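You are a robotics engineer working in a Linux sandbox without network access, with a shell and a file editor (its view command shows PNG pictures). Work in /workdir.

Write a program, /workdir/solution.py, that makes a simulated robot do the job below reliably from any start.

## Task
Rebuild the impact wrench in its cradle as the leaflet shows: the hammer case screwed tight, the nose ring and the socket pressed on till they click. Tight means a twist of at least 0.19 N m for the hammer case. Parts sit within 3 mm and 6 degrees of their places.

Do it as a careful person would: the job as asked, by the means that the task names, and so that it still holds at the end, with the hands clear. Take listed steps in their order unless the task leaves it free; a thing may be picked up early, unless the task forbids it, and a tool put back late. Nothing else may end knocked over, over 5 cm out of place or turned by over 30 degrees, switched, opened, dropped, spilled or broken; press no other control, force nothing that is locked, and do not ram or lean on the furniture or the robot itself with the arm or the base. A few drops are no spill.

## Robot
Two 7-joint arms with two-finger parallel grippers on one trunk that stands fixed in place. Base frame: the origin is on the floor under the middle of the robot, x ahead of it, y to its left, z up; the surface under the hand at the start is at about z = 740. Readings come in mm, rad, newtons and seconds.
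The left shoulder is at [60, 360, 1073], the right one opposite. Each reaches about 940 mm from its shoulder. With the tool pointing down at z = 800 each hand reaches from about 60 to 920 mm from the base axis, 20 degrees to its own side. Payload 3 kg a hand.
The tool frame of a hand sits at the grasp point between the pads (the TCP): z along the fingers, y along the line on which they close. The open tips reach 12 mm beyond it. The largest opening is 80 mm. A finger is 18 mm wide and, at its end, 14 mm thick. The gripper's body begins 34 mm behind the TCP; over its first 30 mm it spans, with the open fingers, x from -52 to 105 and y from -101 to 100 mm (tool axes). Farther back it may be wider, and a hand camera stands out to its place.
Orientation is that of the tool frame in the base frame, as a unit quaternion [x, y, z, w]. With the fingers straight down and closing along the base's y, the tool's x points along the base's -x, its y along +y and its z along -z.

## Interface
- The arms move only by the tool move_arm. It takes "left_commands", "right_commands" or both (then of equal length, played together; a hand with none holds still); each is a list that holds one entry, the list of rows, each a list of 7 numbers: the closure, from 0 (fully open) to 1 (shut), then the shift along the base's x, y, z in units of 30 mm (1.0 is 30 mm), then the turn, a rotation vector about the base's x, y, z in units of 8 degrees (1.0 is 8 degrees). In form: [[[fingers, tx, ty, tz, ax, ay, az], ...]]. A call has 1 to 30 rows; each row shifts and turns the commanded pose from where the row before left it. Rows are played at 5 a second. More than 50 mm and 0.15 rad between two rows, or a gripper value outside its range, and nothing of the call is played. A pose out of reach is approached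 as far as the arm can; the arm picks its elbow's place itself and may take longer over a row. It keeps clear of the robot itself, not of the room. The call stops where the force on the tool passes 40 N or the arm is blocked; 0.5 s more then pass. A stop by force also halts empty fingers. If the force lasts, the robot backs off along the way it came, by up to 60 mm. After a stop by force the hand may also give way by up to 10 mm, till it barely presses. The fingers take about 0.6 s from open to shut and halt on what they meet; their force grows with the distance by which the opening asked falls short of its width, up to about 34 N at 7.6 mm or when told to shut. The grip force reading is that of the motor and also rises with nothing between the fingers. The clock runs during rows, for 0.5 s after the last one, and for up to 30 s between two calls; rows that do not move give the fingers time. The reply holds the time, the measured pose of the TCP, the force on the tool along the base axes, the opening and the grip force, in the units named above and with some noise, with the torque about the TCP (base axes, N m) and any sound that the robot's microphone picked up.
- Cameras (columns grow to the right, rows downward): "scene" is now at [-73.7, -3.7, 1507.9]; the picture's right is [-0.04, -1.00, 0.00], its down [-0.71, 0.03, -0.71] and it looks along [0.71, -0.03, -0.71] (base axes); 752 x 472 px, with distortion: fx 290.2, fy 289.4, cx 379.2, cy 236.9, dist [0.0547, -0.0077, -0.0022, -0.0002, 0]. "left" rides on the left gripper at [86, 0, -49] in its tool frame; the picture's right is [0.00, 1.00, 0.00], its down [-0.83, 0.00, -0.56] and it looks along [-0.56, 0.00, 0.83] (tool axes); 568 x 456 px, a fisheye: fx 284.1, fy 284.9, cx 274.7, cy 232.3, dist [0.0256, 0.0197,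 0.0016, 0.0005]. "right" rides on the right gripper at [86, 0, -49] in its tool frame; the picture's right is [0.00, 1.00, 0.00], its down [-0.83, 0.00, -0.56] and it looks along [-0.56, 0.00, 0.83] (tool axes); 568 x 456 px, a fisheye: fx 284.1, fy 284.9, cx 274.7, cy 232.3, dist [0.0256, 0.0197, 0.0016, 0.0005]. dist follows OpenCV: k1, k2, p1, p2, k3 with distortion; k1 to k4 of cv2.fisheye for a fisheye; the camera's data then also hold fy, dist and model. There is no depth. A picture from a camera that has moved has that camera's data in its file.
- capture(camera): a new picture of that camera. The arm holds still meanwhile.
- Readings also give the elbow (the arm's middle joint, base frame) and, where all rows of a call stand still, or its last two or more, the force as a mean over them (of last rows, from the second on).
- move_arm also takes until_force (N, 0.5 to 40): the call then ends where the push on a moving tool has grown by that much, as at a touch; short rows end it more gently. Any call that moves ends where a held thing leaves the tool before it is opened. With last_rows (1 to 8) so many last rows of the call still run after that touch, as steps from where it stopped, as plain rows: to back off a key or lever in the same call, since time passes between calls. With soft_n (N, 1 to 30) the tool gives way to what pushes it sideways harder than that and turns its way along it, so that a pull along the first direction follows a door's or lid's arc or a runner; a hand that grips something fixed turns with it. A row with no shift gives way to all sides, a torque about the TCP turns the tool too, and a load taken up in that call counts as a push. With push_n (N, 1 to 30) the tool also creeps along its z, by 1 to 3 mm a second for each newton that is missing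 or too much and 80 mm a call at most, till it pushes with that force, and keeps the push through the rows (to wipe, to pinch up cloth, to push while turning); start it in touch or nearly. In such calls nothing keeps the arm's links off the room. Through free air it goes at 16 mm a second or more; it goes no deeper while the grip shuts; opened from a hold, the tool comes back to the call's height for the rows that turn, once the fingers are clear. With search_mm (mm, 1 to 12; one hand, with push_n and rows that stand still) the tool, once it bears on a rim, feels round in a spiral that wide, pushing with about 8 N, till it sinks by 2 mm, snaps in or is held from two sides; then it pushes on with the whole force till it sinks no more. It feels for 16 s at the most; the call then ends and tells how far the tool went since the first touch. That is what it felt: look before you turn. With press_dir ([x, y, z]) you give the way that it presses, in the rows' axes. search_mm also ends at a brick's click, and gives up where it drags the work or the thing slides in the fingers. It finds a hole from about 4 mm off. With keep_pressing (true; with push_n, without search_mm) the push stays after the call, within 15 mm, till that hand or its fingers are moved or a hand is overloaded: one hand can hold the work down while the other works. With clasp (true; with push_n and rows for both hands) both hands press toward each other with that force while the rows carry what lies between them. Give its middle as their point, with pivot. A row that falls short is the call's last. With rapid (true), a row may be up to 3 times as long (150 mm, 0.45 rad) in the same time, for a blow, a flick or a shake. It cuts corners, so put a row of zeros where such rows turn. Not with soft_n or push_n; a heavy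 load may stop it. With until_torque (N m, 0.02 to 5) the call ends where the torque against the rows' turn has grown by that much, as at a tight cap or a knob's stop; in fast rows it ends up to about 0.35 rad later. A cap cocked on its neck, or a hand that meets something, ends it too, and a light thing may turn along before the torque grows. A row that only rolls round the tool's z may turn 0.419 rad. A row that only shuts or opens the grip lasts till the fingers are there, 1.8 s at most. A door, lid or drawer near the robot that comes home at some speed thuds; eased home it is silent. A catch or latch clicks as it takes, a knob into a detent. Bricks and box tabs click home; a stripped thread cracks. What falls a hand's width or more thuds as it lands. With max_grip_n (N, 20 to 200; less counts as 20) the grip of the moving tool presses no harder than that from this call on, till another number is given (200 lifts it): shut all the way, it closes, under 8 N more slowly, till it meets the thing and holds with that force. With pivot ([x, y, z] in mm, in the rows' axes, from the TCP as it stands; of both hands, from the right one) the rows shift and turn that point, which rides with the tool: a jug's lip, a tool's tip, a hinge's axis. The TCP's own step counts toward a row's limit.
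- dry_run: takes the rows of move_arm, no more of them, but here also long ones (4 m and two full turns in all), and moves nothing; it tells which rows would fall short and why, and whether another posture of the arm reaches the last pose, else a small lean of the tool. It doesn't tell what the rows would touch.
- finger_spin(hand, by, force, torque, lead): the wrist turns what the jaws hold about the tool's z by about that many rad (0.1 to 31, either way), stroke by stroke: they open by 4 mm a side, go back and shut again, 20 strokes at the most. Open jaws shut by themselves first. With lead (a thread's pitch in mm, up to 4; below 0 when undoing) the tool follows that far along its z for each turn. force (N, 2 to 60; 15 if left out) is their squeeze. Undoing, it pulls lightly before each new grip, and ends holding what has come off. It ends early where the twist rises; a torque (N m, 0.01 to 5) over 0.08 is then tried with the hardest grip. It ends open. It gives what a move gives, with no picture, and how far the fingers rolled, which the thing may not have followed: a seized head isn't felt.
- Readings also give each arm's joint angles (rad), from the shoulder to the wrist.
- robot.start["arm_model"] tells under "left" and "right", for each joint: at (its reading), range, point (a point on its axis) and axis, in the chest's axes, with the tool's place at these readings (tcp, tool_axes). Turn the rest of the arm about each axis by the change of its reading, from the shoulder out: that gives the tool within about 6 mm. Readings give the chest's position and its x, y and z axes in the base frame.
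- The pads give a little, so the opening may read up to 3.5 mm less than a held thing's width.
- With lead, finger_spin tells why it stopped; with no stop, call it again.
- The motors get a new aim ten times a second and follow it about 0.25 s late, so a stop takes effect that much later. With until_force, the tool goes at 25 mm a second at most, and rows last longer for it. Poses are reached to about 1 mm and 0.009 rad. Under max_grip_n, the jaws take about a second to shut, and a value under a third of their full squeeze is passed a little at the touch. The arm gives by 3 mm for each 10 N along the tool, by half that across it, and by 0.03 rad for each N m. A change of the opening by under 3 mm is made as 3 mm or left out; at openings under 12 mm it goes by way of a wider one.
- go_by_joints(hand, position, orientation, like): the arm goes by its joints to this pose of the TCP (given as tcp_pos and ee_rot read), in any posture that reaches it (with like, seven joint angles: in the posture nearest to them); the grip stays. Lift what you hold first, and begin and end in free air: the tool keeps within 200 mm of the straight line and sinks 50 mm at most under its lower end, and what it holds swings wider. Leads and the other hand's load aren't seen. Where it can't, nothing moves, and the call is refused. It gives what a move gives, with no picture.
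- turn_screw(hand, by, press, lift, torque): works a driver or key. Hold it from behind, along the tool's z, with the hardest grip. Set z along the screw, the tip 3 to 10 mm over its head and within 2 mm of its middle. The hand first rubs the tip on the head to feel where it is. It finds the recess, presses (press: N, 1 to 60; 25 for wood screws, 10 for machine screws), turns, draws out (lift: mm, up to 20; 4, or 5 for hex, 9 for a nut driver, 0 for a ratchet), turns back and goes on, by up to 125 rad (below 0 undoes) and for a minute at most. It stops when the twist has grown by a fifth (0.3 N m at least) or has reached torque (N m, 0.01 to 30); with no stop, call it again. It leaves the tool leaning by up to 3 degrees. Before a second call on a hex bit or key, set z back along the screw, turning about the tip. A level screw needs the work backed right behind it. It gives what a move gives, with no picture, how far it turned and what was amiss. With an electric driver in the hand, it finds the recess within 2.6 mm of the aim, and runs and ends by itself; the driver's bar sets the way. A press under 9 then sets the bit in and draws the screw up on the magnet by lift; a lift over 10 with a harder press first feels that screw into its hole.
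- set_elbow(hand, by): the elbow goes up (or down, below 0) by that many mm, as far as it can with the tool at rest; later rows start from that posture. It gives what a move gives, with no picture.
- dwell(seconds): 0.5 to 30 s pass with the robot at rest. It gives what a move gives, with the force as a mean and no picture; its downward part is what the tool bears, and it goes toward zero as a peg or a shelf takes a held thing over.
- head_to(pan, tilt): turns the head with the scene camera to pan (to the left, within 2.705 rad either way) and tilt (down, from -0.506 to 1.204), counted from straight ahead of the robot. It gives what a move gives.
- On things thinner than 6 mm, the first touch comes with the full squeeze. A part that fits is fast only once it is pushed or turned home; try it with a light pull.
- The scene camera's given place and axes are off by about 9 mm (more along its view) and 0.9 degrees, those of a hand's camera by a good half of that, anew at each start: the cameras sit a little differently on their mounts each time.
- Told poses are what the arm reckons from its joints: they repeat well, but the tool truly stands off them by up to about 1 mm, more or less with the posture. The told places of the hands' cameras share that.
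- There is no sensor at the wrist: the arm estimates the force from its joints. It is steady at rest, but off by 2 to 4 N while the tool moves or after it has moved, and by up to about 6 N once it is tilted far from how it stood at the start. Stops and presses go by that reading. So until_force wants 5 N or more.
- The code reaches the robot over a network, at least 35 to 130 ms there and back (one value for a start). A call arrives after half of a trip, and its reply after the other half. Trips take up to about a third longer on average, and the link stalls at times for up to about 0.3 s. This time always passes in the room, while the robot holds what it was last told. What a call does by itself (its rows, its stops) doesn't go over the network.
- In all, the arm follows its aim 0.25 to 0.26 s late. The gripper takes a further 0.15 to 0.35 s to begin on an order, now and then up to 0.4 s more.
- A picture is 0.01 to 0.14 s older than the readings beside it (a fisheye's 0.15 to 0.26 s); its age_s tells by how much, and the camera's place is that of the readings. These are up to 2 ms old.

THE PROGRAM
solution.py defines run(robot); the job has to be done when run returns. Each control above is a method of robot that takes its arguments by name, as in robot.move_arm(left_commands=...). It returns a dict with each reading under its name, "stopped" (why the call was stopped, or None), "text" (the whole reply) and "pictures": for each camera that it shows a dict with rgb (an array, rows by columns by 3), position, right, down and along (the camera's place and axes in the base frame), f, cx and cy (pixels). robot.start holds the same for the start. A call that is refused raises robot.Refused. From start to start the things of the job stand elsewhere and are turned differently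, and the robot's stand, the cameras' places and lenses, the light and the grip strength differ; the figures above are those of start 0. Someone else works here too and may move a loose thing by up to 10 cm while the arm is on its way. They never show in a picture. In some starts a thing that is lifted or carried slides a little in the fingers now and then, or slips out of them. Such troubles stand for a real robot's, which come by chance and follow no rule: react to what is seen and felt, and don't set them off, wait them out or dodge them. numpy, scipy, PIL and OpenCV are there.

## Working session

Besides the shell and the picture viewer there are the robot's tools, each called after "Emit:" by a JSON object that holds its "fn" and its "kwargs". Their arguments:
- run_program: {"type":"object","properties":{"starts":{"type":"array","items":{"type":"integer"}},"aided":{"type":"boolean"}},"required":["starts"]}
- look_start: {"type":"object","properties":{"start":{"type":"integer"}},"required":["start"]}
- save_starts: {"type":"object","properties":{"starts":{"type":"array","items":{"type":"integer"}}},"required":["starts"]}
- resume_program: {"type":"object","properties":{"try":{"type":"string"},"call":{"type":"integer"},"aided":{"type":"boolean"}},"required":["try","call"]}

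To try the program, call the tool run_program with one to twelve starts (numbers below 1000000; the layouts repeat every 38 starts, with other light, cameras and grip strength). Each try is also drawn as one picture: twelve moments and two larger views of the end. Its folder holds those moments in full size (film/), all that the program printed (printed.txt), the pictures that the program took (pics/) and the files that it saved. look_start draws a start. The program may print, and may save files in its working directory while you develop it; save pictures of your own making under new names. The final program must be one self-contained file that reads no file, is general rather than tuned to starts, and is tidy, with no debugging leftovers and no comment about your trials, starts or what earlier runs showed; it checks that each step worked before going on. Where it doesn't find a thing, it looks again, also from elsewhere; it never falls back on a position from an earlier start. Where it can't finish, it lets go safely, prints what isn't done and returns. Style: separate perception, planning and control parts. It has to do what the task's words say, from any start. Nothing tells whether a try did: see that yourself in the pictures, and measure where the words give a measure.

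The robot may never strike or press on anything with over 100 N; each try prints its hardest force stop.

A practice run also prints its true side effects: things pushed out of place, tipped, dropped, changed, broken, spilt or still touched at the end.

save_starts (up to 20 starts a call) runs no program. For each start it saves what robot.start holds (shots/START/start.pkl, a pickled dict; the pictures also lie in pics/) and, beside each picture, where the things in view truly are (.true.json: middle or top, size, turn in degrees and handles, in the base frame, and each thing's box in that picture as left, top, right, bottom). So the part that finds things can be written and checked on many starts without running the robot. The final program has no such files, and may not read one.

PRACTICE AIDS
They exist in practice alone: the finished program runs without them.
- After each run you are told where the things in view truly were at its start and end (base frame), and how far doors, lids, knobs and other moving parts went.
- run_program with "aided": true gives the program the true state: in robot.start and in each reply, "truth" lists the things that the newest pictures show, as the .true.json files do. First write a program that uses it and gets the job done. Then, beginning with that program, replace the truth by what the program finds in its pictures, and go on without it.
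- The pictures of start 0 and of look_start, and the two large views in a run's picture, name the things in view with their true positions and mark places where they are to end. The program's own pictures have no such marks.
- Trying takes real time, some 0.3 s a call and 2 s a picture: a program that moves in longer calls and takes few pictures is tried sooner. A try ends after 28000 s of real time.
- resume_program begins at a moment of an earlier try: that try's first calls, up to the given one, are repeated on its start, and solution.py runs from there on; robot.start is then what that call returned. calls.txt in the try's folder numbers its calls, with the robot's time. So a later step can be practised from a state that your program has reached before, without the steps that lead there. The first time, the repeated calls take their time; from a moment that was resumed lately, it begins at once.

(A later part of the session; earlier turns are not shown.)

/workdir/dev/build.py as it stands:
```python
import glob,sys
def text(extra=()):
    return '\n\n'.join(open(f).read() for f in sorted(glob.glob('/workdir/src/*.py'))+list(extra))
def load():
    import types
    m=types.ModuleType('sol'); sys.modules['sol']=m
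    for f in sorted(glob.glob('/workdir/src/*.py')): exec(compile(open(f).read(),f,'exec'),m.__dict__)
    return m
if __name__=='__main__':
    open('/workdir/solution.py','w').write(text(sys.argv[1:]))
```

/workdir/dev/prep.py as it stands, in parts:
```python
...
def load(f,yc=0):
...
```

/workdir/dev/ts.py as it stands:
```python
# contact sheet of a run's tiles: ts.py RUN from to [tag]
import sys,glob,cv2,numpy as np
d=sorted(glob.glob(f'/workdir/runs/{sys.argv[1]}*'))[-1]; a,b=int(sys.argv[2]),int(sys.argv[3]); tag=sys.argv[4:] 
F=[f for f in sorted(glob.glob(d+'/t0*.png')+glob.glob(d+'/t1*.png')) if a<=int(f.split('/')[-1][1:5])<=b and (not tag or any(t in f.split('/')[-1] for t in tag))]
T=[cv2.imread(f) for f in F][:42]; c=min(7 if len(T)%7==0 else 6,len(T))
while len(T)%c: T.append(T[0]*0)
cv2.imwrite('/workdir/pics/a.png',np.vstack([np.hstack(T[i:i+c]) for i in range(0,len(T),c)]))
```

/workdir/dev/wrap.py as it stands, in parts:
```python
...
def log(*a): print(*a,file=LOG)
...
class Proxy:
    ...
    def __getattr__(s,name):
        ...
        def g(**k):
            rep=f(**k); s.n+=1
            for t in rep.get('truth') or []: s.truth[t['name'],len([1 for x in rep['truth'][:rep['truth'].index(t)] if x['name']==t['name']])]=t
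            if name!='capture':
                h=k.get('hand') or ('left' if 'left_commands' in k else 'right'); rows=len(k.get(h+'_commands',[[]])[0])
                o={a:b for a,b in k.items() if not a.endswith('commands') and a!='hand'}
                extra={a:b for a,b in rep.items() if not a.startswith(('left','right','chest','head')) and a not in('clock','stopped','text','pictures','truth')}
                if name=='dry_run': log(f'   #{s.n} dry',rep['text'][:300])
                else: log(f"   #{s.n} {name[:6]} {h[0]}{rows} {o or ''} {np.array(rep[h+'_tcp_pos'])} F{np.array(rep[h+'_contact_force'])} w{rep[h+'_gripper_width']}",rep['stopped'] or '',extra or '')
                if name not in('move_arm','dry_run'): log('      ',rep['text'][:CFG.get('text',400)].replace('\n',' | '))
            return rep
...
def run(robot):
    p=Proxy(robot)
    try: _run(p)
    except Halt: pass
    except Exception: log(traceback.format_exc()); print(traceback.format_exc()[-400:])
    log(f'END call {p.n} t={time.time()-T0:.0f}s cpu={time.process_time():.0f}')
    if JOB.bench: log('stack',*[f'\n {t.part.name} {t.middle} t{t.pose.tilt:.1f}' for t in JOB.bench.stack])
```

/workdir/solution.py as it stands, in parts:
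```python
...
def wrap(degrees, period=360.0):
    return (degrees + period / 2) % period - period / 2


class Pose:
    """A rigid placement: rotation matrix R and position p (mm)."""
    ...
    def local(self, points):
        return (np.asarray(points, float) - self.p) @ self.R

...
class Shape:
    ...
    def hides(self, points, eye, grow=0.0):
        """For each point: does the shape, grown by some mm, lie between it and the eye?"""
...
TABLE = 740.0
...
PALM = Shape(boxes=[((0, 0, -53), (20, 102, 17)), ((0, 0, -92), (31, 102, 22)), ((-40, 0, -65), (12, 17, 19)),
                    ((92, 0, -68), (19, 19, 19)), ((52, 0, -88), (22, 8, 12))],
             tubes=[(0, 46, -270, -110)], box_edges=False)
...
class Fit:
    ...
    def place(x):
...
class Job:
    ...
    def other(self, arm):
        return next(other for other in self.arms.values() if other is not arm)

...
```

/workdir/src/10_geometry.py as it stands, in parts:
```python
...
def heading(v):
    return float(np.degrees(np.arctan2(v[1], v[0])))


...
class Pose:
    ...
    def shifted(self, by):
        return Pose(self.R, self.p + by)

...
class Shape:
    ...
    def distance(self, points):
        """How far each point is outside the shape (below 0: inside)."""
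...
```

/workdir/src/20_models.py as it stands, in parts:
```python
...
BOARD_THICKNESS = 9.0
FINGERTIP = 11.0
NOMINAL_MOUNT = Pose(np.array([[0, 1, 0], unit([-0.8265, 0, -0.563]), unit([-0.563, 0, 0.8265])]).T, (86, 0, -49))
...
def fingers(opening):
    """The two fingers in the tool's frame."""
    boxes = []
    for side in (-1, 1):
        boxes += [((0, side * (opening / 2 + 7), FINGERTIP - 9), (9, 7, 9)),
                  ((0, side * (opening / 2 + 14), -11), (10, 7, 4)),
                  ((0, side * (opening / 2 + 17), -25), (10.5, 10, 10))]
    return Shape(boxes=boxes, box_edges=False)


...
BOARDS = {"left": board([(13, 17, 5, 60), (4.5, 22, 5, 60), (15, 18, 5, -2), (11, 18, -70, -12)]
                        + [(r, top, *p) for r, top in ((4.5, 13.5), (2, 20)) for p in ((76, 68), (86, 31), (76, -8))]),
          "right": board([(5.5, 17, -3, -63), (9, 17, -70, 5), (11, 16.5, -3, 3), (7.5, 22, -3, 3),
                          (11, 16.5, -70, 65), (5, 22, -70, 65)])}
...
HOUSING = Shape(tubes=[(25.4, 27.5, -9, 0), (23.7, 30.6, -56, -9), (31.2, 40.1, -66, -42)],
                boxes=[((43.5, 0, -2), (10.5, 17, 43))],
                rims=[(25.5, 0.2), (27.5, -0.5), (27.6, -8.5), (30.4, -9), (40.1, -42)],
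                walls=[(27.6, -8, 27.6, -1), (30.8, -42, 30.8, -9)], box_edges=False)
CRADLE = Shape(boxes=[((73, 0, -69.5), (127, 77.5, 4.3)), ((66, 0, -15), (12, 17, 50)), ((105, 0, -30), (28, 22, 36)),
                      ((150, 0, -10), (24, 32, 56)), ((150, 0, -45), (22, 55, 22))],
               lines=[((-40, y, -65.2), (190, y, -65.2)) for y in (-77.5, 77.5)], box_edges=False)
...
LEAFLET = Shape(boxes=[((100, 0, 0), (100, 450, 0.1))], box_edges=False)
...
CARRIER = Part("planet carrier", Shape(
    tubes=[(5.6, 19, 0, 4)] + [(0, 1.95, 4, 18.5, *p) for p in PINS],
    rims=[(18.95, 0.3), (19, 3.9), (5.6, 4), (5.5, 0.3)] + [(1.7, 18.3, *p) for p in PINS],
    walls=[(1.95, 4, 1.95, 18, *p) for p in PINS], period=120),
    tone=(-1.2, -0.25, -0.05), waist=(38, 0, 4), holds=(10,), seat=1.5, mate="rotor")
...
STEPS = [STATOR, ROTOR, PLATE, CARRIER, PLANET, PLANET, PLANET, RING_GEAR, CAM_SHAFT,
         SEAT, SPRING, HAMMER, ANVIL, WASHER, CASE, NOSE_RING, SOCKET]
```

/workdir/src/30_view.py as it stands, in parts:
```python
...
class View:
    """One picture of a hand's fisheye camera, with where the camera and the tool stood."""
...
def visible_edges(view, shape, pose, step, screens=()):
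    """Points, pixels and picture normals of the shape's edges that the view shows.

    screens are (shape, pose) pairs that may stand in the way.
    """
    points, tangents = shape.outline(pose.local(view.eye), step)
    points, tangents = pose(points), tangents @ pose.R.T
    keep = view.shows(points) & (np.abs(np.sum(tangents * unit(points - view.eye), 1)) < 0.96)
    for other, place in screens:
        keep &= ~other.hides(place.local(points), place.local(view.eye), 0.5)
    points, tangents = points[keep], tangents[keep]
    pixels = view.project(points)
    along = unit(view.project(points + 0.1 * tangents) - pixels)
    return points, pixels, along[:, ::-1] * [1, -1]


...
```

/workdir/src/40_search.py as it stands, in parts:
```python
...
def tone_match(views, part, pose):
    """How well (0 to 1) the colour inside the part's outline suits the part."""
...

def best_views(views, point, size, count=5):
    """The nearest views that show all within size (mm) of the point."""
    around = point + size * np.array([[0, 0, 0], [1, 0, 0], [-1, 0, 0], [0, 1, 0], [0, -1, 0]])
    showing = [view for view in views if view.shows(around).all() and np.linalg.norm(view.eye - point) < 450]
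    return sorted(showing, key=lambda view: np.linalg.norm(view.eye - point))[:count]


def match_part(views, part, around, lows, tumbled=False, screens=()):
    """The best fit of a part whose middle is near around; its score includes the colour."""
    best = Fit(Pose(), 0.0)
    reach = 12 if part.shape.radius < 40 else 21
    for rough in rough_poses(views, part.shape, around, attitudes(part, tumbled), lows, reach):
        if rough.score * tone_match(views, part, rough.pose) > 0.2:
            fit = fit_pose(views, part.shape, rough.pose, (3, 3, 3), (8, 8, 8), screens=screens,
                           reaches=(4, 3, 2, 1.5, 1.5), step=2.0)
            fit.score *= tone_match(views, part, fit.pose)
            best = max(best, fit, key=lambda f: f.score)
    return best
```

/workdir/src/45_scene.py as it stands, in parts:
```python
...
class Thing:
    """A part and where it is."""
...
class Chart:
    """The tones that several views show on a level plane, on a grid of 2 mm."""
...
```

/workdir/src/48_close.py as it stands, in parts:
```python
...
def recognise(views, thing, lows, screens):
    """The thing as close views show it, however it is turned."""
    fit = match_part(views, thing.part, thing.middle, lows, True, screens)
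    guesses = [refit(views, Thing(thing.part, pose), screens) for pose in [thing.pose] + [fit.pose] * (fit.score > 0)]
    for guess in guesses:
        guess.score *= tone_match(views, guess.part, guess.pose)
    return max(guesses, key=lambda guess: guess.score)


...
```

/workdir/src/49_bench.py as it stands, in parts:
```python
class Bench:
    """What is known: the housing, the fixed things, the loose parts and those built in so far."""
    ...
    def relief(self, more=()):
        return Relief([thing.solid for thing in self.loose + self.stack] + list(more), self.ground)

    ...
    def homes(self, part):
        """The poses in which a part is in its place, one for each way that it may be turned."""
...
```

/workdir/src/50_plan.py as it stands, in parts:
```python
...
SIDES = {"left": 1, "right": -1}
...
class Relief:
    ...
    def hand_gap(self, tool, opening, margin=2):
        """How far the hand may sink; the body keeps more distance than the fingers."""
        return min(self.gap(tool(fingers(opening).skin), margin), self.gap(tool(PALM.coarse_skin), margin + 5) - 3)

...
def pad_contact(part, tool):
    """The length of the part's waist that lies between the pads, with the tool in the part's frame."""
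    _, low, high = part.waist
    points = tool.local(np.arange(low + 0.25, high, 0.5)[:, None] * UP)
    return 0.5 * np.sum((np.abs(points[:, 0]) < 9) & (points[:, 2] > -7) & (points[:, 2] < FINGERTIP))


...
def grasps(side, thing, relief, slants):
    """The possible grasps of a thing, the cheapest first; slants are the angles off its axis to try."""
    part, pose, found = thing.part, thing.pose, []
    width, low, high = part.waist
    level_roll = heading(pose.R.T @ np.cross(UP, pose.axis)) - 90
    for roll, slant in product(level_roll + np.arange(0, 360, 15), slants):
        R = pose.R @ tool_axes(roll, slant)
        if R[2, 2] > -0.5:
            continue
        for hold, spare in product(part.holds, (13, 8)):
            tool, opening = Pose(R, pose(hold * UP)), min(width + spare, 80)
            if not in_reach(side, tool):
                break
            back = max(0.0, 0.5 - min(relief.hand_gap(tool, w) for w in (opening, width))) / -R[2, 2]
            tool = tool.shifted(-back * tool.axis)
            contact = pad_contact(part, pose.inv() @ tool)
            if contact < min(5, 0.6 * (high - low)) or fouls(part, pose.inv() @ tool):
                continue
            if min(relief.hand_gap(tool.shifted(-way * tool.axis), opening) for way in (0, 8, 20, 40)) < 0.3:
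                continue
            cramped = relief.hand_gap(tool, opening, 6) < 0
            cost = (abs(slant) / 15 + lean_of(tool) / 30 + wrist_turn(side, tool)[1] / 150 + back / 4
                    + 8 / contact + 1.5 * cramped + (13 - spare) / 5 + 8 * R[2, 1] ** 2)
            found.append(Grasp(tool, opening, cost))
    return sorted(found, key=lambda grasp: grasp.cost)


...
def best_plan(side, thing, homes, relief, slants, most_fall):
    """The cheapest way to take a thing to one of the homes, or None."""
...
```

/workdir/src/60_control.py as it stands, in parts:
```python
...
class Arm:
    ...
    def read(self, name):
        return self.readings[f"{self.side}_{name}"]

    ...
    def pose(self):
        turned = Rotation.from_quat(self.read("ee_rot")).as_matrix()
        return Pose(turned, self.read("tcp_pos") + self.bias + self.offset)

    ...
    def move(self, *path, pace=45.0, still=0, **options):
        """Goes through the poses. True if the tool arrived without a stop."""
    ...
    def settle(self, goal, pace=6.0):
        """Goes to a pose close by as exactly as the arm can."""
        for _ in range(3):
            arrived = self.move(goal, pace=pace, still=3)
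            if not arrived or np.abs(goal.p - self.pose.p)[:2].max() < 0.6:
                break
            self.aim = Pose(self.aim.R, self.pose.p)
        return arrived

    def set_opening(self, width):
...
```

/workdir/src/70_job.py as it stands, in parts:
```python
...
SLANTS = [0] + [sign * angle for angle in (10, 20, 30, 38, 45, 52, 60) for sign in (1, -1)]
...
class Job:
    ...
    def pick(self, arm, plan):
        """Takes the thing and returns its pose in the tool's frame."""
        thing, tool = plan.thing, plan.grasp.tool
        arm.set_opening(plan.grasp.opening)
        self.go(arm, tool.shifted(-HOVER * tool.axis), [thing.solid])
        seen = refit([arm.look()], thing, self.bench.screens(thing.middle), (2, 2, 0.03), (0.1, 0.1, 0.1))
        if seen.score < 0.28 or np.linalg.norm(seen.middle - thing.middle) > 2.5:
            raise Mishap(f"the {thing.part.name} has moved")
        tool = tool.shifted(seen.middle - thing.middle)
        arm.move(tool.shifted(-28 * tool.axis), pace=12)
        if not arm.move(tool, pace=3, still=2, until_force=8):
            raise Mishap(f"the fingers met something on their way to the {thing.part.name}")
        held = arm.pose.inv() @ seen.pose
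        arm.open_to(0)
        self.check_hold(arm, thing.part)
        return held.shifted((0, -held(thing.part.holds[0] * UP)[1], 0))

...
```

Emit:
{"fn": "run_program", "kwargs": {"starts": [0]}}

```text
start 0: the program ran to its end; ended at 197 s after 93 calls; force stops 0; side effects: none; picture: runs/013_start0/film.png
truly, at the start (base frame, mm): copper wound stator middle [821.0, 354.0, 762.0], turned -67.0 degrees; magnet rotor middle [582.0, 220.0, 781.0], turned -165.0 degrees; bearing plate middle [687.0, 143.0, 753.0], turned -18.0 degrees; planet carrier middle [576.0, 370.0, 754.0], turned -94.0 degrees; brass planet gear middle [763.0, 331.0, 758.0], turned -86.0 degrees; brass planet gear middle [776.0, 292.0, 758.0], turned -86.0 degrees; brass planet gear middle [769.0, 253.0, 758.0], turned -86.0 degrees; ring gear middle [559.0, 154.0, 752.0], turned 128.0 degrees; cam shaft middle [667.0, 378.0, 769.0], turned -175.0 degrees; brass spring seat middle [638.0, -206.0, 761.0], turned -85.0 degrees; blue spring middle [557.0, -233.0, 751.0], turned -10.0 degrees; impact hammer middle [616.0, -345.0, 764.0], turned -82.0 degrees; winged anvil middle [722.0, -148.0, 768.0], turned -171.0 degrees; white thrust washer middle [710.0, -263.0, 758.0], turned -85.0 degrees; hammer case middle [812.0, -188.0, 778.0], turned 1.0 degrees; rubber nose ring middle [791.0, -305.0, 754.0], turned -85.0 degrees
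truly, at the end (base frame, mm): magnet rotor middle [665.0, 1.0, 798.0], turned -149.0 degrees; bearing plate middle [665.0, 1.0, 811.0], turned 33.0 degrees; planet carrier middle [576.0, 370.0, 754.0], turned -94.0 degrees; brass planet gear middle [769.0, 253.0, 758.0], turned -86.0 degrees; ring gear middle [559.0, 154.0, 752.0], turned 128.0 degrees; cam shaft middle [667.0, 378.0, 769.0], turned -175.0 degrees; brass spring seat middle [638.0, -206.0, 761.0], turned -85.0 degrees; blue spring middle [557.0, -233.0, 751.0], turned -10.0 degrees; impact hammer middle [616.0, -345.0, 764.0], turned -82.0 degrees; winged anvil middle [722.0, -148.0, 768.0], turned -171.0 degrees; white thrust washer middle [710.0, -263.0, 758.0], turned -85.0 degrees; hammer case middle [812.0, -188.0, 778.0], turned 1.0 degrees; rubber nose ring middle [791.0, -305.0, 754.0], turned -85.0 degrees; black nut socket middle [743.0, -392.0, 754.0], turned 69.0 degrees; motor parts board middle [693.0, 256.0, 751.0], turned -86.0 degrees; hammer parts board middle [713.0, -266.0, 751.0], turned -85.0 degrees
      ~~~~^^^
  File "solution.py", line 1652, in run
    job.finish()
    ~~~~~~~~~~^^
  File "solution.py", line 1646, in finish
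    self.build_in(STEPS[len(self.bench.stack)])
    ~~~~~~~~~~~~~^^^^^^^^^^^^^^^^^^^^^^^^^^^^^^
  File "solution.py", line 1740, in build_in
    return _build(job,part)
  File "solution.py", line 1638, in build_in
    raise Mishap("no plan")
<run_path>.Mishap: no plan
```

```bash
cd /workdir; grep -v "#[0-9] \|#[12][0-9] " runs/013_start0/log.txt | cut -c1-170 | head -110; python3 dev/ts.py 013 0 200
```

```text
  housing [665.45   1.07 814.92] t0.0@-111 y-0.2 0.49690466135553285
  housing [664.68   1.16 815.26] t0.0@98 y0.3 0.5523323003533349
  found cam shaft [668. 379. 769.] t18 s0.58
  found planet carrier [576. 371. 754.] t15 s0.58
  found ring gear [559. 155. 751.] t13 s0.57
  found planet gear [763. 332. 758.] t2 s0.56
  found planet gear [769. 254. 758.] t3 s0.55
  found rotor [582. 221. 781.] t0 s0.55
  found planet gear [776. 293. 758.] t0 s0.54
  found stator [821. 355. 762.] t19 s0.54
  found bearing plate [687. 144. 753.] t21 s0.43
  found nose ring [ 791. -304.  755.] t0 s0.77
  found thrust washer [ 709. -262.  760.] t0 s0.76
  found spring [ 557. -232.  751.] t0 s0.69
  found socket [ 743. -391.  754.] t92 s0.66
  found hammer [ 616. -344.  763.] t1 s0.64
  found hammer case [ 811. -187.  779.] t90 s0.52
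  found spring seat [ 638. -206.  762.] t0 s0.49
  found anvil [ 721. -148.  768.] t21 s0.46
STEP 0 stator call 30 t=56s cpu=43
   #31 move_a r28  [ 655.3 -164.9  890.3] F[-0.7 -0.6 -0.5] w79.9  
   #32 move_a l30  [813.6 349.5 845.5] F[-0.5  0.1  1. ] w79.8  
   #33 move_a l6  [821.8 353.7 843.2] F[1.3 0.2 0.6] w79.8  
   #35 move_a l22  [821.4 353.8 843.5] F[-0.1 -0.3  0.4] w79.8  
  rec stator [815.3  354.26 747.36] t19.7@5 y0.4 s0.58
  plan cost 8.4 grasp [827.02 355.32 780.32] lean 0 yaw 5 home [665.06   1.12 769.59] t0.0@0 y-30.0 fall 24.5
   #37 move_a l11  [827.3 353.9 831. ] F[ 1.6 -0.2  0. ] w58.8  
  pick stator [815.42 354.09 747.36] t19.7@5 y0.4 s0.49
   #39 move_a l2  [827.  353.7 808.6] F[-0.1 -0.1 -0.6] w58.8  
   #40 move_a l12 {'until_force': 8} [827.5 353.4 781.3] F[ 0.2 -0.7 -0.2] w58.8  
   #41 move_a l4  [827.6 353.5 781.4] F[ 0.1 -0.4 -0.3] w45.4  
   #42 move_a l23  [663.8   0.2 862. ] F[ 0.2 -0.8 -0.5] w45.4  
     reg [0.09 0.04 0.2 ] s0.52
     reg [-0.28 -0.07 -0.28] s0.51
  held stator [663.56   0.73 826.75] t0.7@79 y-29.4 s0.62
     slid [ 0.59  0.05 -0.5 ] [ 0.41 -0.22 -0.59]
   #45 move_a l5  [664.9  -0.4 855.6] F[ 0.  -0.2 -0.5] w45.4  
   #46 move_a l24 {'until_force': 6} [665.    0.1 829.5] F[ 1.4 -0.8 -0.6] w45.4  
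   #47 move_a l4  [665.    0.1 829.5] F[ 1.4 -1.1  1.3] w51.4  
   #48 move_a l9  [649.5   7.1 876.5] F[ 0.4 -1.6  0.5] w51.4  
     reg [0.1  0.2  0.04] s0.52
     reg [-0.11 -0.09 -0.31] s0.53
  check_p stator [665.06   1.12 769.59] t0.0@0 y-30.0 s0.00
STEP 1 rotor call 50 t=78s cpu=45
   #51 move_a l23  [580.7 220.5 865.6] F[ 1.2 -0.6  1. ] w79.9  
   #53 move_a l22  [581.5 220.6 866.2] F[-0.2 -0.2 -0.7] w79.9  
  rec rotor [581.99 220.78 748.31] t0.6@139 y-0.0 s0.46
  plan cost 1.4 grasp [581.5  221.2  809.31] lean 11 yaw -56 home [665.06   1.12 767.59] t0.0@0 y15.0 fall 0.0
   #55 move_a l10  [575.6 228.6 858.1] F[ 0.9 -1.   1.3] w23.1  
  pick rotor [581.9  220.4  748.31] t0.6@137 y-0.0 s0.63
   #57 move_a l2  [577.7 224.5 836.7] F[1.7 0.  1.4] w23.1  
   #58 move_a l12 {'until_force': 8} [581.4 220.5 808.4] F[0.1 0.7 1.5] w23.1  
   #59 move_a l4  [581.4 220.4 808.5] F[-0.3  0.6  1.8] w9.0  
   #60 move_a l17  [664.1   0.7 863. ] F[-0.3 -0.1 -0.4] w9.0  
     reg [0.16 0.15 0.08] s0.49
     reg [-0.21 -0.05 -0.19] s0.52
  held rotor [664.51   1.31 803.22] t0.7@145 y15.1 s0.60
     slid [ 0.53 -0.02 -0.3 ] [ 0.04 -0.52 -0.03]
   #63 move_a l5  [664.5  -0.4 853.8] F[ 0.3 -0.6 -1.8] w9.0  
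   #64 move_a l4  [665.6   0.8 853.3] F[ 0.  -0.7 -2. ] w9.0  
   #65 move_a l4  [664.7  -0.6 854.5] F[ 0.4 -0.6 -1.8] w9.0  
   #66 move_a l26 {'until_force': 6} [665.4  -0.8 826. ] F[-1.5 -1.2  0.6] w9.0  
   #67 move_a l4  [665.3   0.1 825.9] F[-1.5 -0.9  0.5] w16.0  
   #68 move_a l9  [659.4   4.6 874.6] F[ 0.7 -0.6 -0.1] w16.0  
     reg [0.24 0.14 0.2 ] s0.50
     reg [-0.14 -0.1  -0.33] s0.53
  check_p rotor [665.67   1.01 767.25] t1.3@171 y15.1 s0.53
STEP 2 bearing plate call 70 t=96s cpu=49
   #71 move_a l21  [687.8 143.6 829.7] F[ 1.5 -1.2  0.4] w79.9  
   #73 move_a l22  [687.8 144.3 830.4] F[ 1.1 -0.3 -1.4] w79.9  
  rec bearing plate [686.21 146.38 747.73] t20.6@-85 y-83.2 s0.50
  plan cost 4.2 grasp [686.66 140.77 762.71] lean 1 yaw -85 home [664.22   1.25 804.59] t0.0@0 y-30.0 fall 8.5
   #75 move_a l14  [687.2 140.4 811.4] F[-1.2 -0.5  0.5] w61.0  
  pick bearing plate [686.17 146.17 747.73] t20.6@-85 y-83.2 s0.43
   #77 move_a l2  [687.3 140.4 789. ] F[-1.7 -0.5 -0.6] w61.0  
   #78 move_a l12 {'until_force': 8} [687.5 140.2 761.7] F[-0.9 -1.6 -1.6] w61.0  
   #79 move_a l4  [687.5 140.2 761.8] F[-0.9 -1.8 -1.7] w47.7  
   #80 move_a l15  [665.    0.7 856. ] F[ 0.2 -1.   1.4] w47.7  
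     reg [ 0.17 -0.15  0.36] s0.46
     reg [-0.17 -0.04 -0.11] s0.53
  held bearing plate [665.13   0.93 839.5 ] t5.1@101 y-27.9 s0.68
     slid [0.79 0.01 1.75] [ 2.76 -3.5  -3.25]
   #83 move_a l5  [665.1   0.2 851.9] F[ 0.9 -1.9  0.4] w47.7  
   #84 move_a l4  [664.3  -0.8 851.7] F[ 1.1 -1.7  0.3] w47.7  
   #85 move_a l21 {'until_force': 6} [664.4  -0.6 830.5] F[ 1.8 -0.6  3.4] w47.7  
   #86 move_a l4  [664.4  -0.7 828.4] F[ 1.6 -0.4  0.9] w54.7  
   #87 move_a l9  [650.5   4.6 876.7] F[0.2 0.1 1.2] w54.7  
     reg [0.31 0.12 0.27] s0.48
     reg [-0.08 -0.07 -0.25] s0.49
  check_p bearing plate [664.46   1.74 804.62] t2.2@-94 y-30.0 s0.57
STEP 3 planet carrier call 89 t=111s cpu=51
   #90 move_a l22  [576.  369.  825.6] F[ 1.3  0.3 -0.5] w79.7  
   #92 move_a l19  [575.9 369.  825.8] F[-0.4  0.2 -0.8] w79.7  
  rec planet carrier [575.47 369.37 749.67] t164.6@-87 y-38.3 s0.58
  plan None
  MISHAP no plan
Traceback (most recent call last):
  File "solution.py", line 1750, in run
    try: _run(p)
         ~~~~^^^
  File "solution.py", line 1652, in run
    job.finish()
    ~~~~~~~~~~^^
  File "solution.py", line 1646, in finish
    self.build_in(STEPS[len(self.bench.stack)])
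    ~~~~~~~~~~~~~^^^^^^^^^^^^^^^^^^^^^^^^^^^^^^
  File "solution.py", line 1740, in build_in
    return _build(job,part)
  File "solution.py", line 1638, in build_in
    raise Mishap("no plan")
```

View /workdir/pics/a.png

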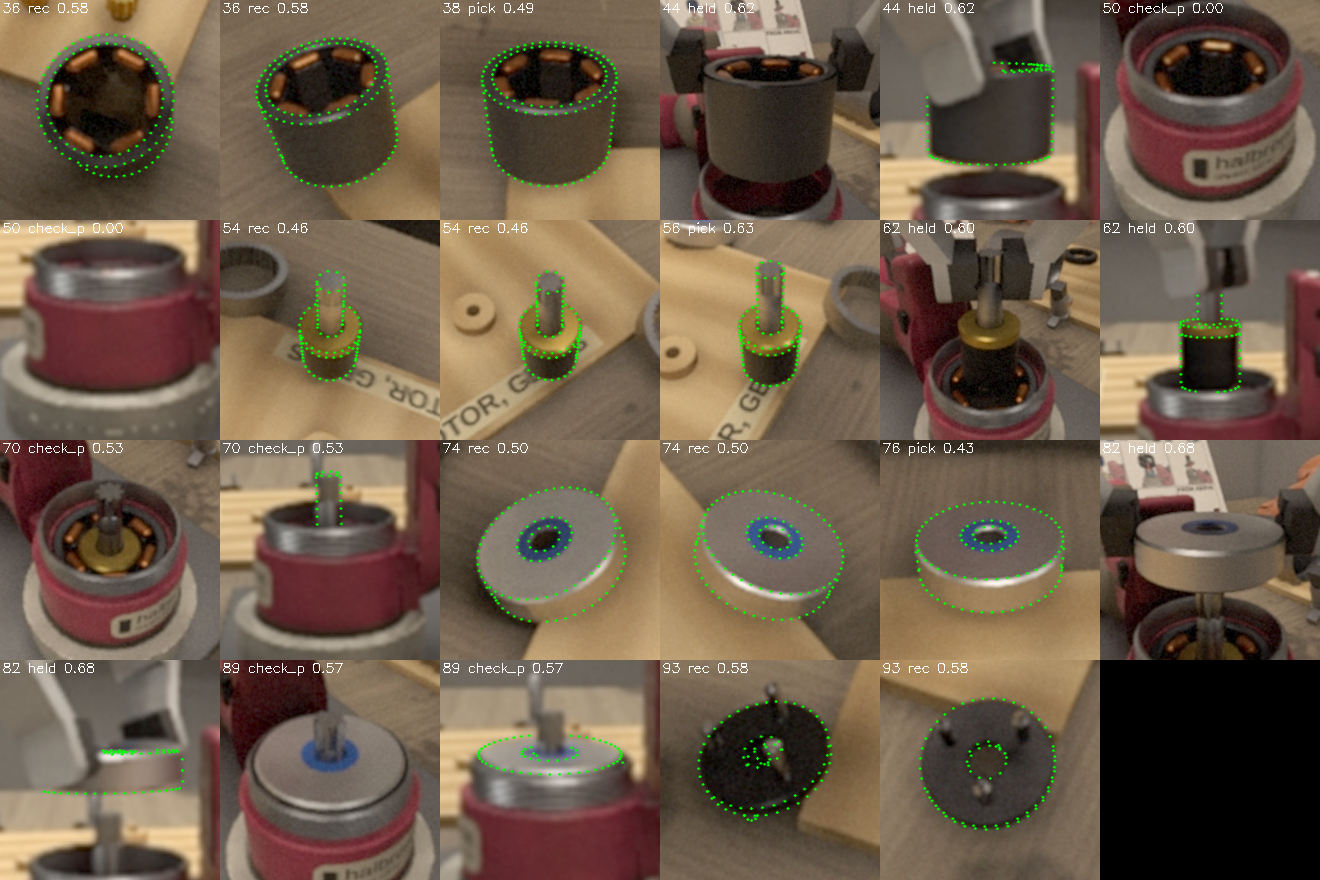

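```bash
cd /workdir; python3 - <<'E'
p='/workdir/src/30_view.py'; s=open(p).read()
s=s.replace('''    for other, place in screens:
        keep &= ~other.hides(place.local(points), place.local(view.eye), 0.5)
''','''    for other, place in screens:
        if other is not PALM or np.linalg.norm(place.p - view.tool.p) > 10:
            keep &= ~other.hides(place.local(points), place.local(view.eye), 0.5)
''')
open(p,'w').write(s)
p='/workdir/src/40_search.py'; s=open(p).read()
s=s.replace('''def best_views(''','''def credit(views, part, pose):
    """How believable (0 to 1) a pose is by the part's colour, its way up and its depth in the table."""
    sunk = TABLE - pose(part.shape.skin)[:, 2].min()
    upturned = pose.tilt > 130 and not part.two_way
    return tone_match(views, part, pose) * np.clip(1.5 - sunk / 4, 0, 1) * (0.85 if upturned else 1)


def best_views(''')
s=s.replace("fit.score *= tone_match(views, part, fit.pose)","fit.score *= credit(views, part, fit.pose)")
open(p,'w').write(s)
p='/workdir/src/48_close.py'; s=open(p).read()
s=s.replace("guess.score *= tone_match(views, guess.part, guess.pose)","guess.score *= credit(views, guess.part, guess.pose)")
open(p,'w').write(s)
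p='/workdir/src/60_control.py'; s=open(p).read()
s=s.replace('''        for _ in range(3):
            arrived = self.move(goal, pace=pace, still=3)
            if not arrived or np.abs(goal.p - self.pose.p)[:2].max() < 0.6:
                break
            self.aim = Pose(self.aim.R, self.pose.p)
        return arrived
''','''        for leeway in (0.65, 0.8, np.inf):
            arrived = self.move(goal, pace=pace, still=3)
            if not arrived or np.abs(goal.p - self.pose.p)[:2].max() < leeway:
                return arrived
            self.aim = Pose(self.aim.R, self.pose.p)
''')
open(p,'w').write(s)
E
cat > dev/cfg.sh <<'E'
#!/bin/bash
# cfg.sh [RUN CALL] [UNTIL]: set up resume (or a whole run) and build
cd /workdir
if [ -n "$2" ]; then d=$(ls -d runs/$1* | tail -1); printf '{"state":"/workdir/%s/s%04d.pkl","call":%d,"until":%d}' $d $2 $2 ${3:-99} > dev/cfg.json; else echo "{\"until\":${1:-99}}" > dev/cfg.json; fi
python3 dev/build.py dev/wrap.py $X; python3 -m pyflakes solution.py 2>/dev/null | grep -i undefined; cat dev/cfg.json; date
E
chmod +x dev/cfg.sh; sed -i 's/print(traceback.format_exc()\[-400:\])/print(traceback.format_exc()[-120:])/' dev/wrap.py; dev/cfg.sh 013 89 14
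```

```text
{"state":"/workdir/runs/013_start0/s0089.pkl","call":89,"until":14}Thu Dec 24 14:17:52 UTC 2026
```

Emit:
{"fn": "resume_program", "kwargs": {"try": "013_start0", "call": 89}}

```text
start 0: the program ran to its end; ended at 198 s after 4 calls; force stops 0; side effects: none; picture: runs/014_start0/film.png
truly, at the start (base frame, mm): copper wound stator middle [821.0, 354.0, 762.0], turned -67.0 degrees; magnet rotor middle [582.0, 220.0, 781.0], turned -165.0 degrees; bearing plate middle [687.0, 143.0, 753.0], turned -18.0 degrees; planet carrier middle [576.0, 370.0, 754.0], turned -94.0 degrees; brass planet gear middle [763.0, 331.0, 758.0], turned -86.0 degrees; brass planet gear middle [776.0, 292.0, 758.0], turned -86.0 degrees; brass planet gear middle [769.0, 253.0, 758.0], turned -86.0 degrees; ring gear middle [559.0, 154.0, 752.0], turned 128.0 degrees; cam shaft middle [667.0, 378.0, 769.0], turned -175.0 degrees; brass spring seat middle [638.0, -206.0, 761.0], turned -85.0 degrees; blue spring middle [557.0, -233.0, 751.0], turned -10.0 degrees; impact hammer middle [616.0, -345.0, 764.0], turned -82.0 degrees; winged anvil middle [722.0, -148.0, 768.0], turned -171.0 degrees; white thrust washer middle [710.0, -263.0, 758.0], turned -85.0 degrees; hammer case middle [812.0, -188.0, 778.0], turned 1.0 degrees; rubber nose ring middle [791.0, -305.0, 754.0], turned -85.0 degrees
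truly, at the end (base frame, mm): magnet rotor middle [665.0, 1.0, 798.0], turned -149.0 degrees; bearing plate middle [665.0, 1.0, 811.0], turned 33.0 degrees; planet carrier middle [576.0, 370.0, 754.0], turned -94.0 degrees; brass planet gear middle [769.0, 253.0, 758.0], turned -86.0 degrees; ring gear middle [559.0, 154.0, 752.0], turned 128.0 degrees; cam shaft middle [667.0, 378.0, 769.0], turned -175.0 degrees; brass spring seat middle [638.0, -206.0, 761.0], turned -85.0 degrees; blue spring middle [557.0, -233.0, 751.0], turned -10.0 degrees; impact hammer middle [616.0, -345.0, 764.0], turned -82.0 degrees; winged anvil middle [722.0, -148.0, 768.0], turned -171.0 degrees; white thrust washer middle [710.0, -263.0, 758.0], turned -85.0 degrees; hammer case middle [812.0, -188.0, 778.0], turned 1.0 degrees; rubber nose ring middle [791.0, -305.0, 754.0], turned -85.0 degrees; black nut socket middle [743.0, -392.0, 754.0], turned 69.0 degrees; motor parts board middle [693.0, 256.0, 751.0], turned -86.0 degrees; hammer parts board middle [713.0, -266.0, 751.0], turned -85.0 degrees
                        ~~~~~~~~~~~^~~~~~~~~~~~~~~~~
TypeError: can't multiply sequence by non-int of type 'numpy.bool'
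```

```bash
cd /workdir; sed -i 's/\[fit.pose\] \* (fit.score > 0)\]/[fit.pose] * bool(fit.score)]/' src/48_close.py; dev/cfg.sh 013 89 14
cat > dev/lg.sh <<'E'
#!/bin/bash
# lg.sh RUN [all]: condensed log
d=$(ls -d /workdir/runs/$1* | tail -1)
if [ "$2" = all ]; then cut -c1-190 $d/log.txt; else grep -v "^     reg\|^  found\|^  housing" $d/log.txt | awk '!/^   #/ || /until|push|search|finger|stop|block|sound|click|thud/' | cut -c1-190; fi
E
chmod +x dev/lg.sh
```

```text
{"state":"/workdir/runs/013_start0/s0089.pkl","call":89,"until":14}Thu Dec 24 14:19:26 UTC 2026
```

Emit:
{"fn": "resume_program", "kwargs": {"try": "013_start0", "call": 89}}

```text
start 0: the program ran to its end; ended at 205 s after 8 calls; force stops 0; side effects: none; picture: runs/015_start0/film.png
truly, at the start (base frame, mm): copper wound stator middle [821.0, 354.0, 762.0], turned -67.0 degrees; magnet rotor middle [582.0, 220.0, 781.0], turned -165.0 degrees; bearing plate middle [687.0, 143.0, 753.0], turned -18.0 degrees; planet carrier middle [576.0, 370.0, 754.0], turned -94.0 degrees; brass planet gear middle [763.0, 331.0, 758.0], turned -86.0 degrees; brass planet gear middle [776.0, 292.0, 758.0], turned -86.0 degrees; brass planet gear middle [769.0, 253.0, 758.0], turned -86.0 degrees; ring gear middle [559.0, 154.0, 752.0], turned 128.0 degrees; cam shaft middle [667.0, 378.0, 769.0], turned -175.0 degrees; brass spring seat middle [638.0, -206.0, 761.0], turned -85.0 degrees; blue spring middle [557.0, -233.0, 751.0], turned -10.0 degrees; impact hammer middle [616.0, -345.0, 764.0], turned -82.0 degrees; winged anvil middle [722.0, -148.0, 768.0], turned -171.0 degrees; white thrust washer middle [710.0, -263.0, 758.0], turned -85.0 degrees; hammer case middle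 [812.0, -188.0, 778.0], turned 1.0 degrees; rubber nose ring middle [791.0, -305.0, 754.0], turned -85.0 degrees
truly, at the end (base frame, mm): magnet rotor middle [665.0, 1.0, 798.0], turned -149.0 degrees; bearing plate middle [665.0, 1.0, 811.0], turned 33.0 degrees; planet carrier middle [576.0, 370.0, 754.0], turned -94.0 degrees; brass planet gear middle [769.0, 253.0, 758.0], turned -86.0 degrees; ring gear middle [559.0, 154.0, 752.0], turned 128.0 degrees; cam shaft middle [667.0, 378.0, 769.0], turned -175.0 degrees; brass spring seat middle [638.0, -206.0, 761.0], turned -85.0 degrees; blue spring middle [557.0, -233.0, 751.0], turned -10.0 degrees; impact hammer middle [616.0, -345.0, 764.0], turned -82.0 degrees; winged anvil middle [722.0, -148.0, 768.0], turned -171.0 degrees; white thrust washer middle [710.0, -263.0, 758.0], turned -85.0 degrees; hammer case middle [812.0, -188.0, 778.0], turned 1.0 degrees; rubber nose ring middle [791.0, -305.0, 754.0], turned -85.0 degrees; black nut socket middle [743.0, -392.0, 754.0], turned 69.0 degrees; motor parts board middle [693.0, 256.0, 751.0], turned -86.0 degrees; hammer parts board middle [713.0, -266.0, 751.0], turned -85.0 degrees
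on their way to the {thing.part.name}")
<run_path>.Mishap: the fingers met something on their way to the planet carrier
```

```bash
cd /workdir; dev/lg.sh 015 | head -120
```

```text
STEP 3 planet carrier call 89 t=0s cpu=0
  rec planet carrier [576.08 368.05 744.88] t15.7@95 y117.8 s0.55
  plan cost 6.7 grasp [576.05 371.12 757.31] lean 9 yaw -56 home [664.22   1.25 816.59] t0.0@0 y0.0 fall 1.0
  pick planet carrier [576.08 367.45 744.88] t15.7@95 y117.8 s0.55
   #97 move_a l12 {'until_force': 8} [576.7 369.  758. ] F[0.6 0.1 0.4] w50.7 stopped in row 11 (left hand): the force on the tool changed by as much as was asked; the commanded pose now lie
  MISHAP the fingers met something on their way to the planet carrier
Traceback (most recent call last):
  File "solution.py", line 1757, in run
    try: _run(p)
         ~~~~^^^
  File "solution.py", line 1659, in run
    job.finish()
    ~~~~~~~~~~^^
  File "solution.py", line 1653, in finish
    self.build_in(STEPS[len(self.bench.stack)])
    ~~~~~~~~~~~~~^^^^^^^^^^^^^^^^^^^^^^^^^^^^^^
  File "solution.py", line 1747, in build_in
    return _build(job,part)
  File "solution.py", line 1646, in build_in
    held = self.pick(arm, plan)
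  File "solution.py", line 1590, in pick
    raise Mishap(f"the fingers met something on their way to the {thing.part.name}")
<run_path>.Mishap: the fingers met something on their way to the planet carrier

END call 97 t=8s cpu=2
stack 
 stator [665.06   1.12 785.59] t0.0 
 rotor [664.94   1.13 799.24] t1.3 
 bearing plate [664.45   1.51 810.61] t2.2
```

```bash
cd /workdir; grep "#97" runs/015_start0/log.txt; cat > dev/st.py <<'E'
from env import *
BY={p.name:p for p in STEPS}
def pp(P): return f'{P.p} t{P.tilt:.1f}@{heading(P.axis):.0f} y{P.yaw:.1f}'
def rd(run): return sorted(glob.glob(f'/workdir/runs/{run}*'))[-1]
def state(run,n):
    d=pickle.load(open(f'{rd(run)}/s{n:04d}.pkl','rb')); T=lambda L:[Thing(BY[n],Pose(R,p),s) for n,R,p,s in L]
    b=Bench(Pose(*d['housing']),[(BOARDS[h],Pose(*p)) for h,p in zip(SIDES,d['boards'])],Pose(*d['leaflet'])); b.loose=T(d['loose']); b.stack=T(d['stack'])
    for k,(c0,m) in d['bare'].items():
        c=Chart.__new__(Chart); c.points=c0+2.*np.dstack([*np.indices(m.shape),0*m]); c.count=m; b.bare[k]=c,m
    return b,d
def unpack(d):
    v=View.__new__(View); v.__dict__.update(d); v.rgb=cv2.imdecode(d['rgb'],1); v.tool=Pose(*d['tool']); v.camera=Pose(*d['camera']); v.eye=v.camera.p; return v
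def rec(f):
    d=pickle.load(open(f,'rb')); K=dict(HOUSING=HOUSING,CRADLE=CRADLE,PALM=PALM,LEAFLET=LEAFLET,**BOARDS,**{p.name:p.shape for p in STEPS})
    d['views']=[unpack(v) for v in d['views']]; d['screens']=[(K[n] if isinstance(n,str) else fingers(n),Pose(R,p)) for n,R,p in d['screens']]
    d['thing']=Thing(BY[d['part']],Pose(*d['pose']),d['score']); return d
def recs(run,pat='*'): return sorted(glob.glob(f'{rd(run)}/v{pat}.pkl'))
E
cat > dev/t26.py <<'E'
from st import *
b,d=state('015',89); print({k:(a['offset'],a['bias']) for k,a in d['arms'].items()}); a=d['arms']['left']
t=rec(recs('015','*rec')[0])['thing']; b.loose=[x for x in b.loose if x.part is not CARRIER]
rel=b.relief(); p=best_plan('left',t,b.homes(CARRIER),rel,SLANTS,6); tool=Pose(p.grasp.tool.R,np.array([576.7,369,758])+a['offset']+a['bias'])
print(tool.p,tool.R,rel.hand_gap(tool,51,0),rel.hand_gap(tool,51,2), b.boards[0][1].p)
P=tool(fingers(51).skin); print(P[P[:,2].argsort()[:3]], BOARDS['left'].distance(b.boards[0][1].local(P)).min(), CARRIER.shape.distance(t.pose.local(P)).min())
E
python3 dev/t26.py
```

```text
   #97 move_a l12 {'until_force': 8} [576.7 369.  758. ] F[0.6 0.1 0.4] w50.7 stopped in row 11 (left hand): the force on the tool changed by as much as was asked; the commanded pose now lies on the row's line, as far along as the tool got {'stopped in row 11 (left hand)': "the force on the tool changed by as much as was asked; the commanded pose now lies on the row's line, as far along as the tool got"}
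{'left': (array([-0.39,  0.04,  0.7 ]), array([ 0.4 ,  0.53, -0.18])), 'right': (array([ 0.39, -0.04, -0.1 ]), array([-0.45,  0.56,  0.61]))}
[576.71 369.57 758.52] [[-0.57  0.82 -0.08]
 [ 0.82  0.56 -0.13]
 [-0.06 -0.14 -0.99]] 1.7156542954116958 1.7156542954116958 [693.15 256.43 739.84]
[[603.15 397.51 741.72]
 [605.19 394.56 741.95]
 [607.24 391.6  742.18]] 3.103395473944471 6.047795822915166
```

```bash
cd /workdir; python3 - <<'E'
p='/workdir/src/20_models.py'; s=open(p).read()
s=s.replace("FINGERTIP = 11.0","FINGERTIP = 12.0").replace("FINGERTIP - 9), (9, 7, 9))","FINGERTIP - 9.5), (9, 7, 9.5))")
open(p,'w').write(s)
p='/workdir/src/50_plan.py'; s=open(p).read()
s=s.replace("(points[:, 2] < FINGERTIP))","(points[:, 2] < FINGERTIP - 1))").replace("back = max(0.0, 0.5 -","back = max(0.0, 0.8 -")
open(p,'w').write(s)
p='/workdir/src/70_job.py'; s=open(p).read()
s=s.replace('''        if not arm.move(tool, pace=3, still=2, until_force=8):
''','''        arm.move(tool.shifted(-5 * tool.axis), tool, pace=2.5, still=2, until_force=8)
        if np.linalg.norm(arm.pose.p - tool.p) > 2.5:
''')
open(p,'w').write(s)
p='/workdir/dev/wrap.py'; s=open(p).read()
s=s.replace("and a not in('clock','stopped','text','pictures','truth')","and a not in('clock','text','pictures','truth') and not a.startswith('stopped')")
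s=s.replace("log(traceback.format_exc());","log(*traceback.format_exc().split('\\n')[-7:],sep='\\n');")
s=s.replace("rep['stopped'] or '',extra","(rep['stopped'] or '').replace('the force on the tool changed by as much as was asked; the commanded pose now lies on the row\\'s line, as far along as the tool got','touch'),extra")
open(p,'w').write(s)
E
dev/cfg.sh 013 89 14
```

```text
{"state":"/workdir/runs/013_start0/s0089.pkl","call":89,"until":14}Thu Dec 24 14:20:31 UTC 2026
```

Emit:
{"fn": "resume_program", "kwargs": {"try": "013_start0", "call": 89}}

```text
start 0: the program crashed; ended at 404 s after 109 calls; force stops 0; side effects: iw shaft is still touched; picture: runs/016_start0/film.png
truly, at the start (base frame, mm): copper wound stator middle [821.0, 354.0, 762.0], turned -67.0 degrees; magnet rotor middle [582.0, 220.0, 781.0], turned -165.0 degrees; bearing plate middle [687.0, 143.0, 753.0], turned -18.0 degrees; planet carrier middle [576.0, 370.0, 754.0], turned -94.0 degrees; brass planet gear middle [763.0, 331.0, 758.0], turned -86.0 degrees; brass planet gear middle [776.0, 292.0, 758.0], turned -86.0 degrees; brass planet gear middle [769.0, 253.0, 758.0], turned -86.0 degrees; ring gear middle [559.0, 154.0, 752.0], turned 128.0 degrees; cam shaft middle [667.0, 378.0, 769.0], turned -175.0 degrees; brass spring seat middle [638.0, -206.0, 761.0], turned -85.0 degrees; blue spring middle [557.0, -233.0, 751.0], turned -10.0 degrees; impact hammer middle [616.0, -345.0, 764.0], turned -82.0 degrees; winged anvil middle [722.0, -148.0, 768.0], turned -171.0 degrees; white thrust washer middle [710.0, -263.0, 758.0], turned -85.0 degrees; hammer case middle [812.0, -188.0, 778.0], turned 1.0 degrees; rubber nose ring middle [791.0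, -305.0, 754.0], turned -85.0 degrees
truly, at the end (base frame, mm): bearing plate middle [665.0, 0.0, 811.0], turned 33.0 degrees; planet carrier middle [666.0, -1.0, 826.0], turned 151.0 degrees; brass planet gear middle [713.0, 102.0, 745.0], turned -1.0 degrees; brass planet gear middle [661.0, -11.0, 826.0], turned -142.0 degrees; ring gear middle [666.0, -1.0, 823.0], turned 104.0 degrees; cam shaft middle [663.0, 6.0, 861.0], turned 152.0 degrees; brass spring seat middle [638.0, -206.0, 761.0], turned -85.0 degrees; blue spring middle [557.0, -233.0, 751.0], turned -10.0 degrees; impact hammer middle [616.0, -345.0, 764.0], turned -82.0 degrees; winged anvil middle [722.0, -148.0, 768.0], turned -171.0 degrees; white thrust washer middle [710.0, -263.0, 758.0], turned -85.0 degrees; hammer case middle [812.0, -188.0, 778.0], turned 1.0 degrees; rubber nose ring middle [791.0, -305.0, 754.0], turned -85.0 degrees; black nut socket middle [743.0, -392.0, 754.0], turned 69.0 degrees; stripped wrench body middle [733.0, 0.0, 805.0], turned -90.0 degrees; service cradle middle [740.0, 0.0, 767.0], turned -90.0 degrees
Traceback (most recent call last):
  File "solution.py", line 1758, in run
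    try: _run(p)
         ~~~~^^^
  File "solution.py", line 1660, in run
    job.finish()
    ~~~~~~~~~~^^
  File "solution.py", line 1654, in finish
    self.build_in(STEPS[len(self.bench.stack)])
    ~~~~~~~~~~~~~^^^^^^^^^^^^^^^^^^^^^^^^^^^^^^
  File "solution.py", line 1748, in build_in
    return _build(job,part)
  File "solution.py", line 1648, in build_in
    self.set_on(arm, plan, held)
    ~~~~~~~~~~~^^^^^^^^^^^^^^^^^
  File "solution.py", line 1625, in set_on
    held = self.measure_hold(arm, part, held)
  File "solution.py", line 1615, in measure_hold
    raise Mishap(f"the {part.name} is not seen in the fingers")
<run_path>.Mishap: the cam shaft is not seen in the fingers

During handling of the above exception, another exception occurred:

Traceback (most recent call last):
  File "solution.py", line 1760, in run
    except Exception: log(*traceback.format_exc().split('\n')[-7:],sep='\n'); print(traceback.format_exc()[-120:])
                      ~~~^^^^^^^^^^^^^^^^^^^^^^^^^^^^^^^^^^^^^^^^^^^^^^^^^^^
TypeError: log() got an unexpected keyword argument 'sep'
```

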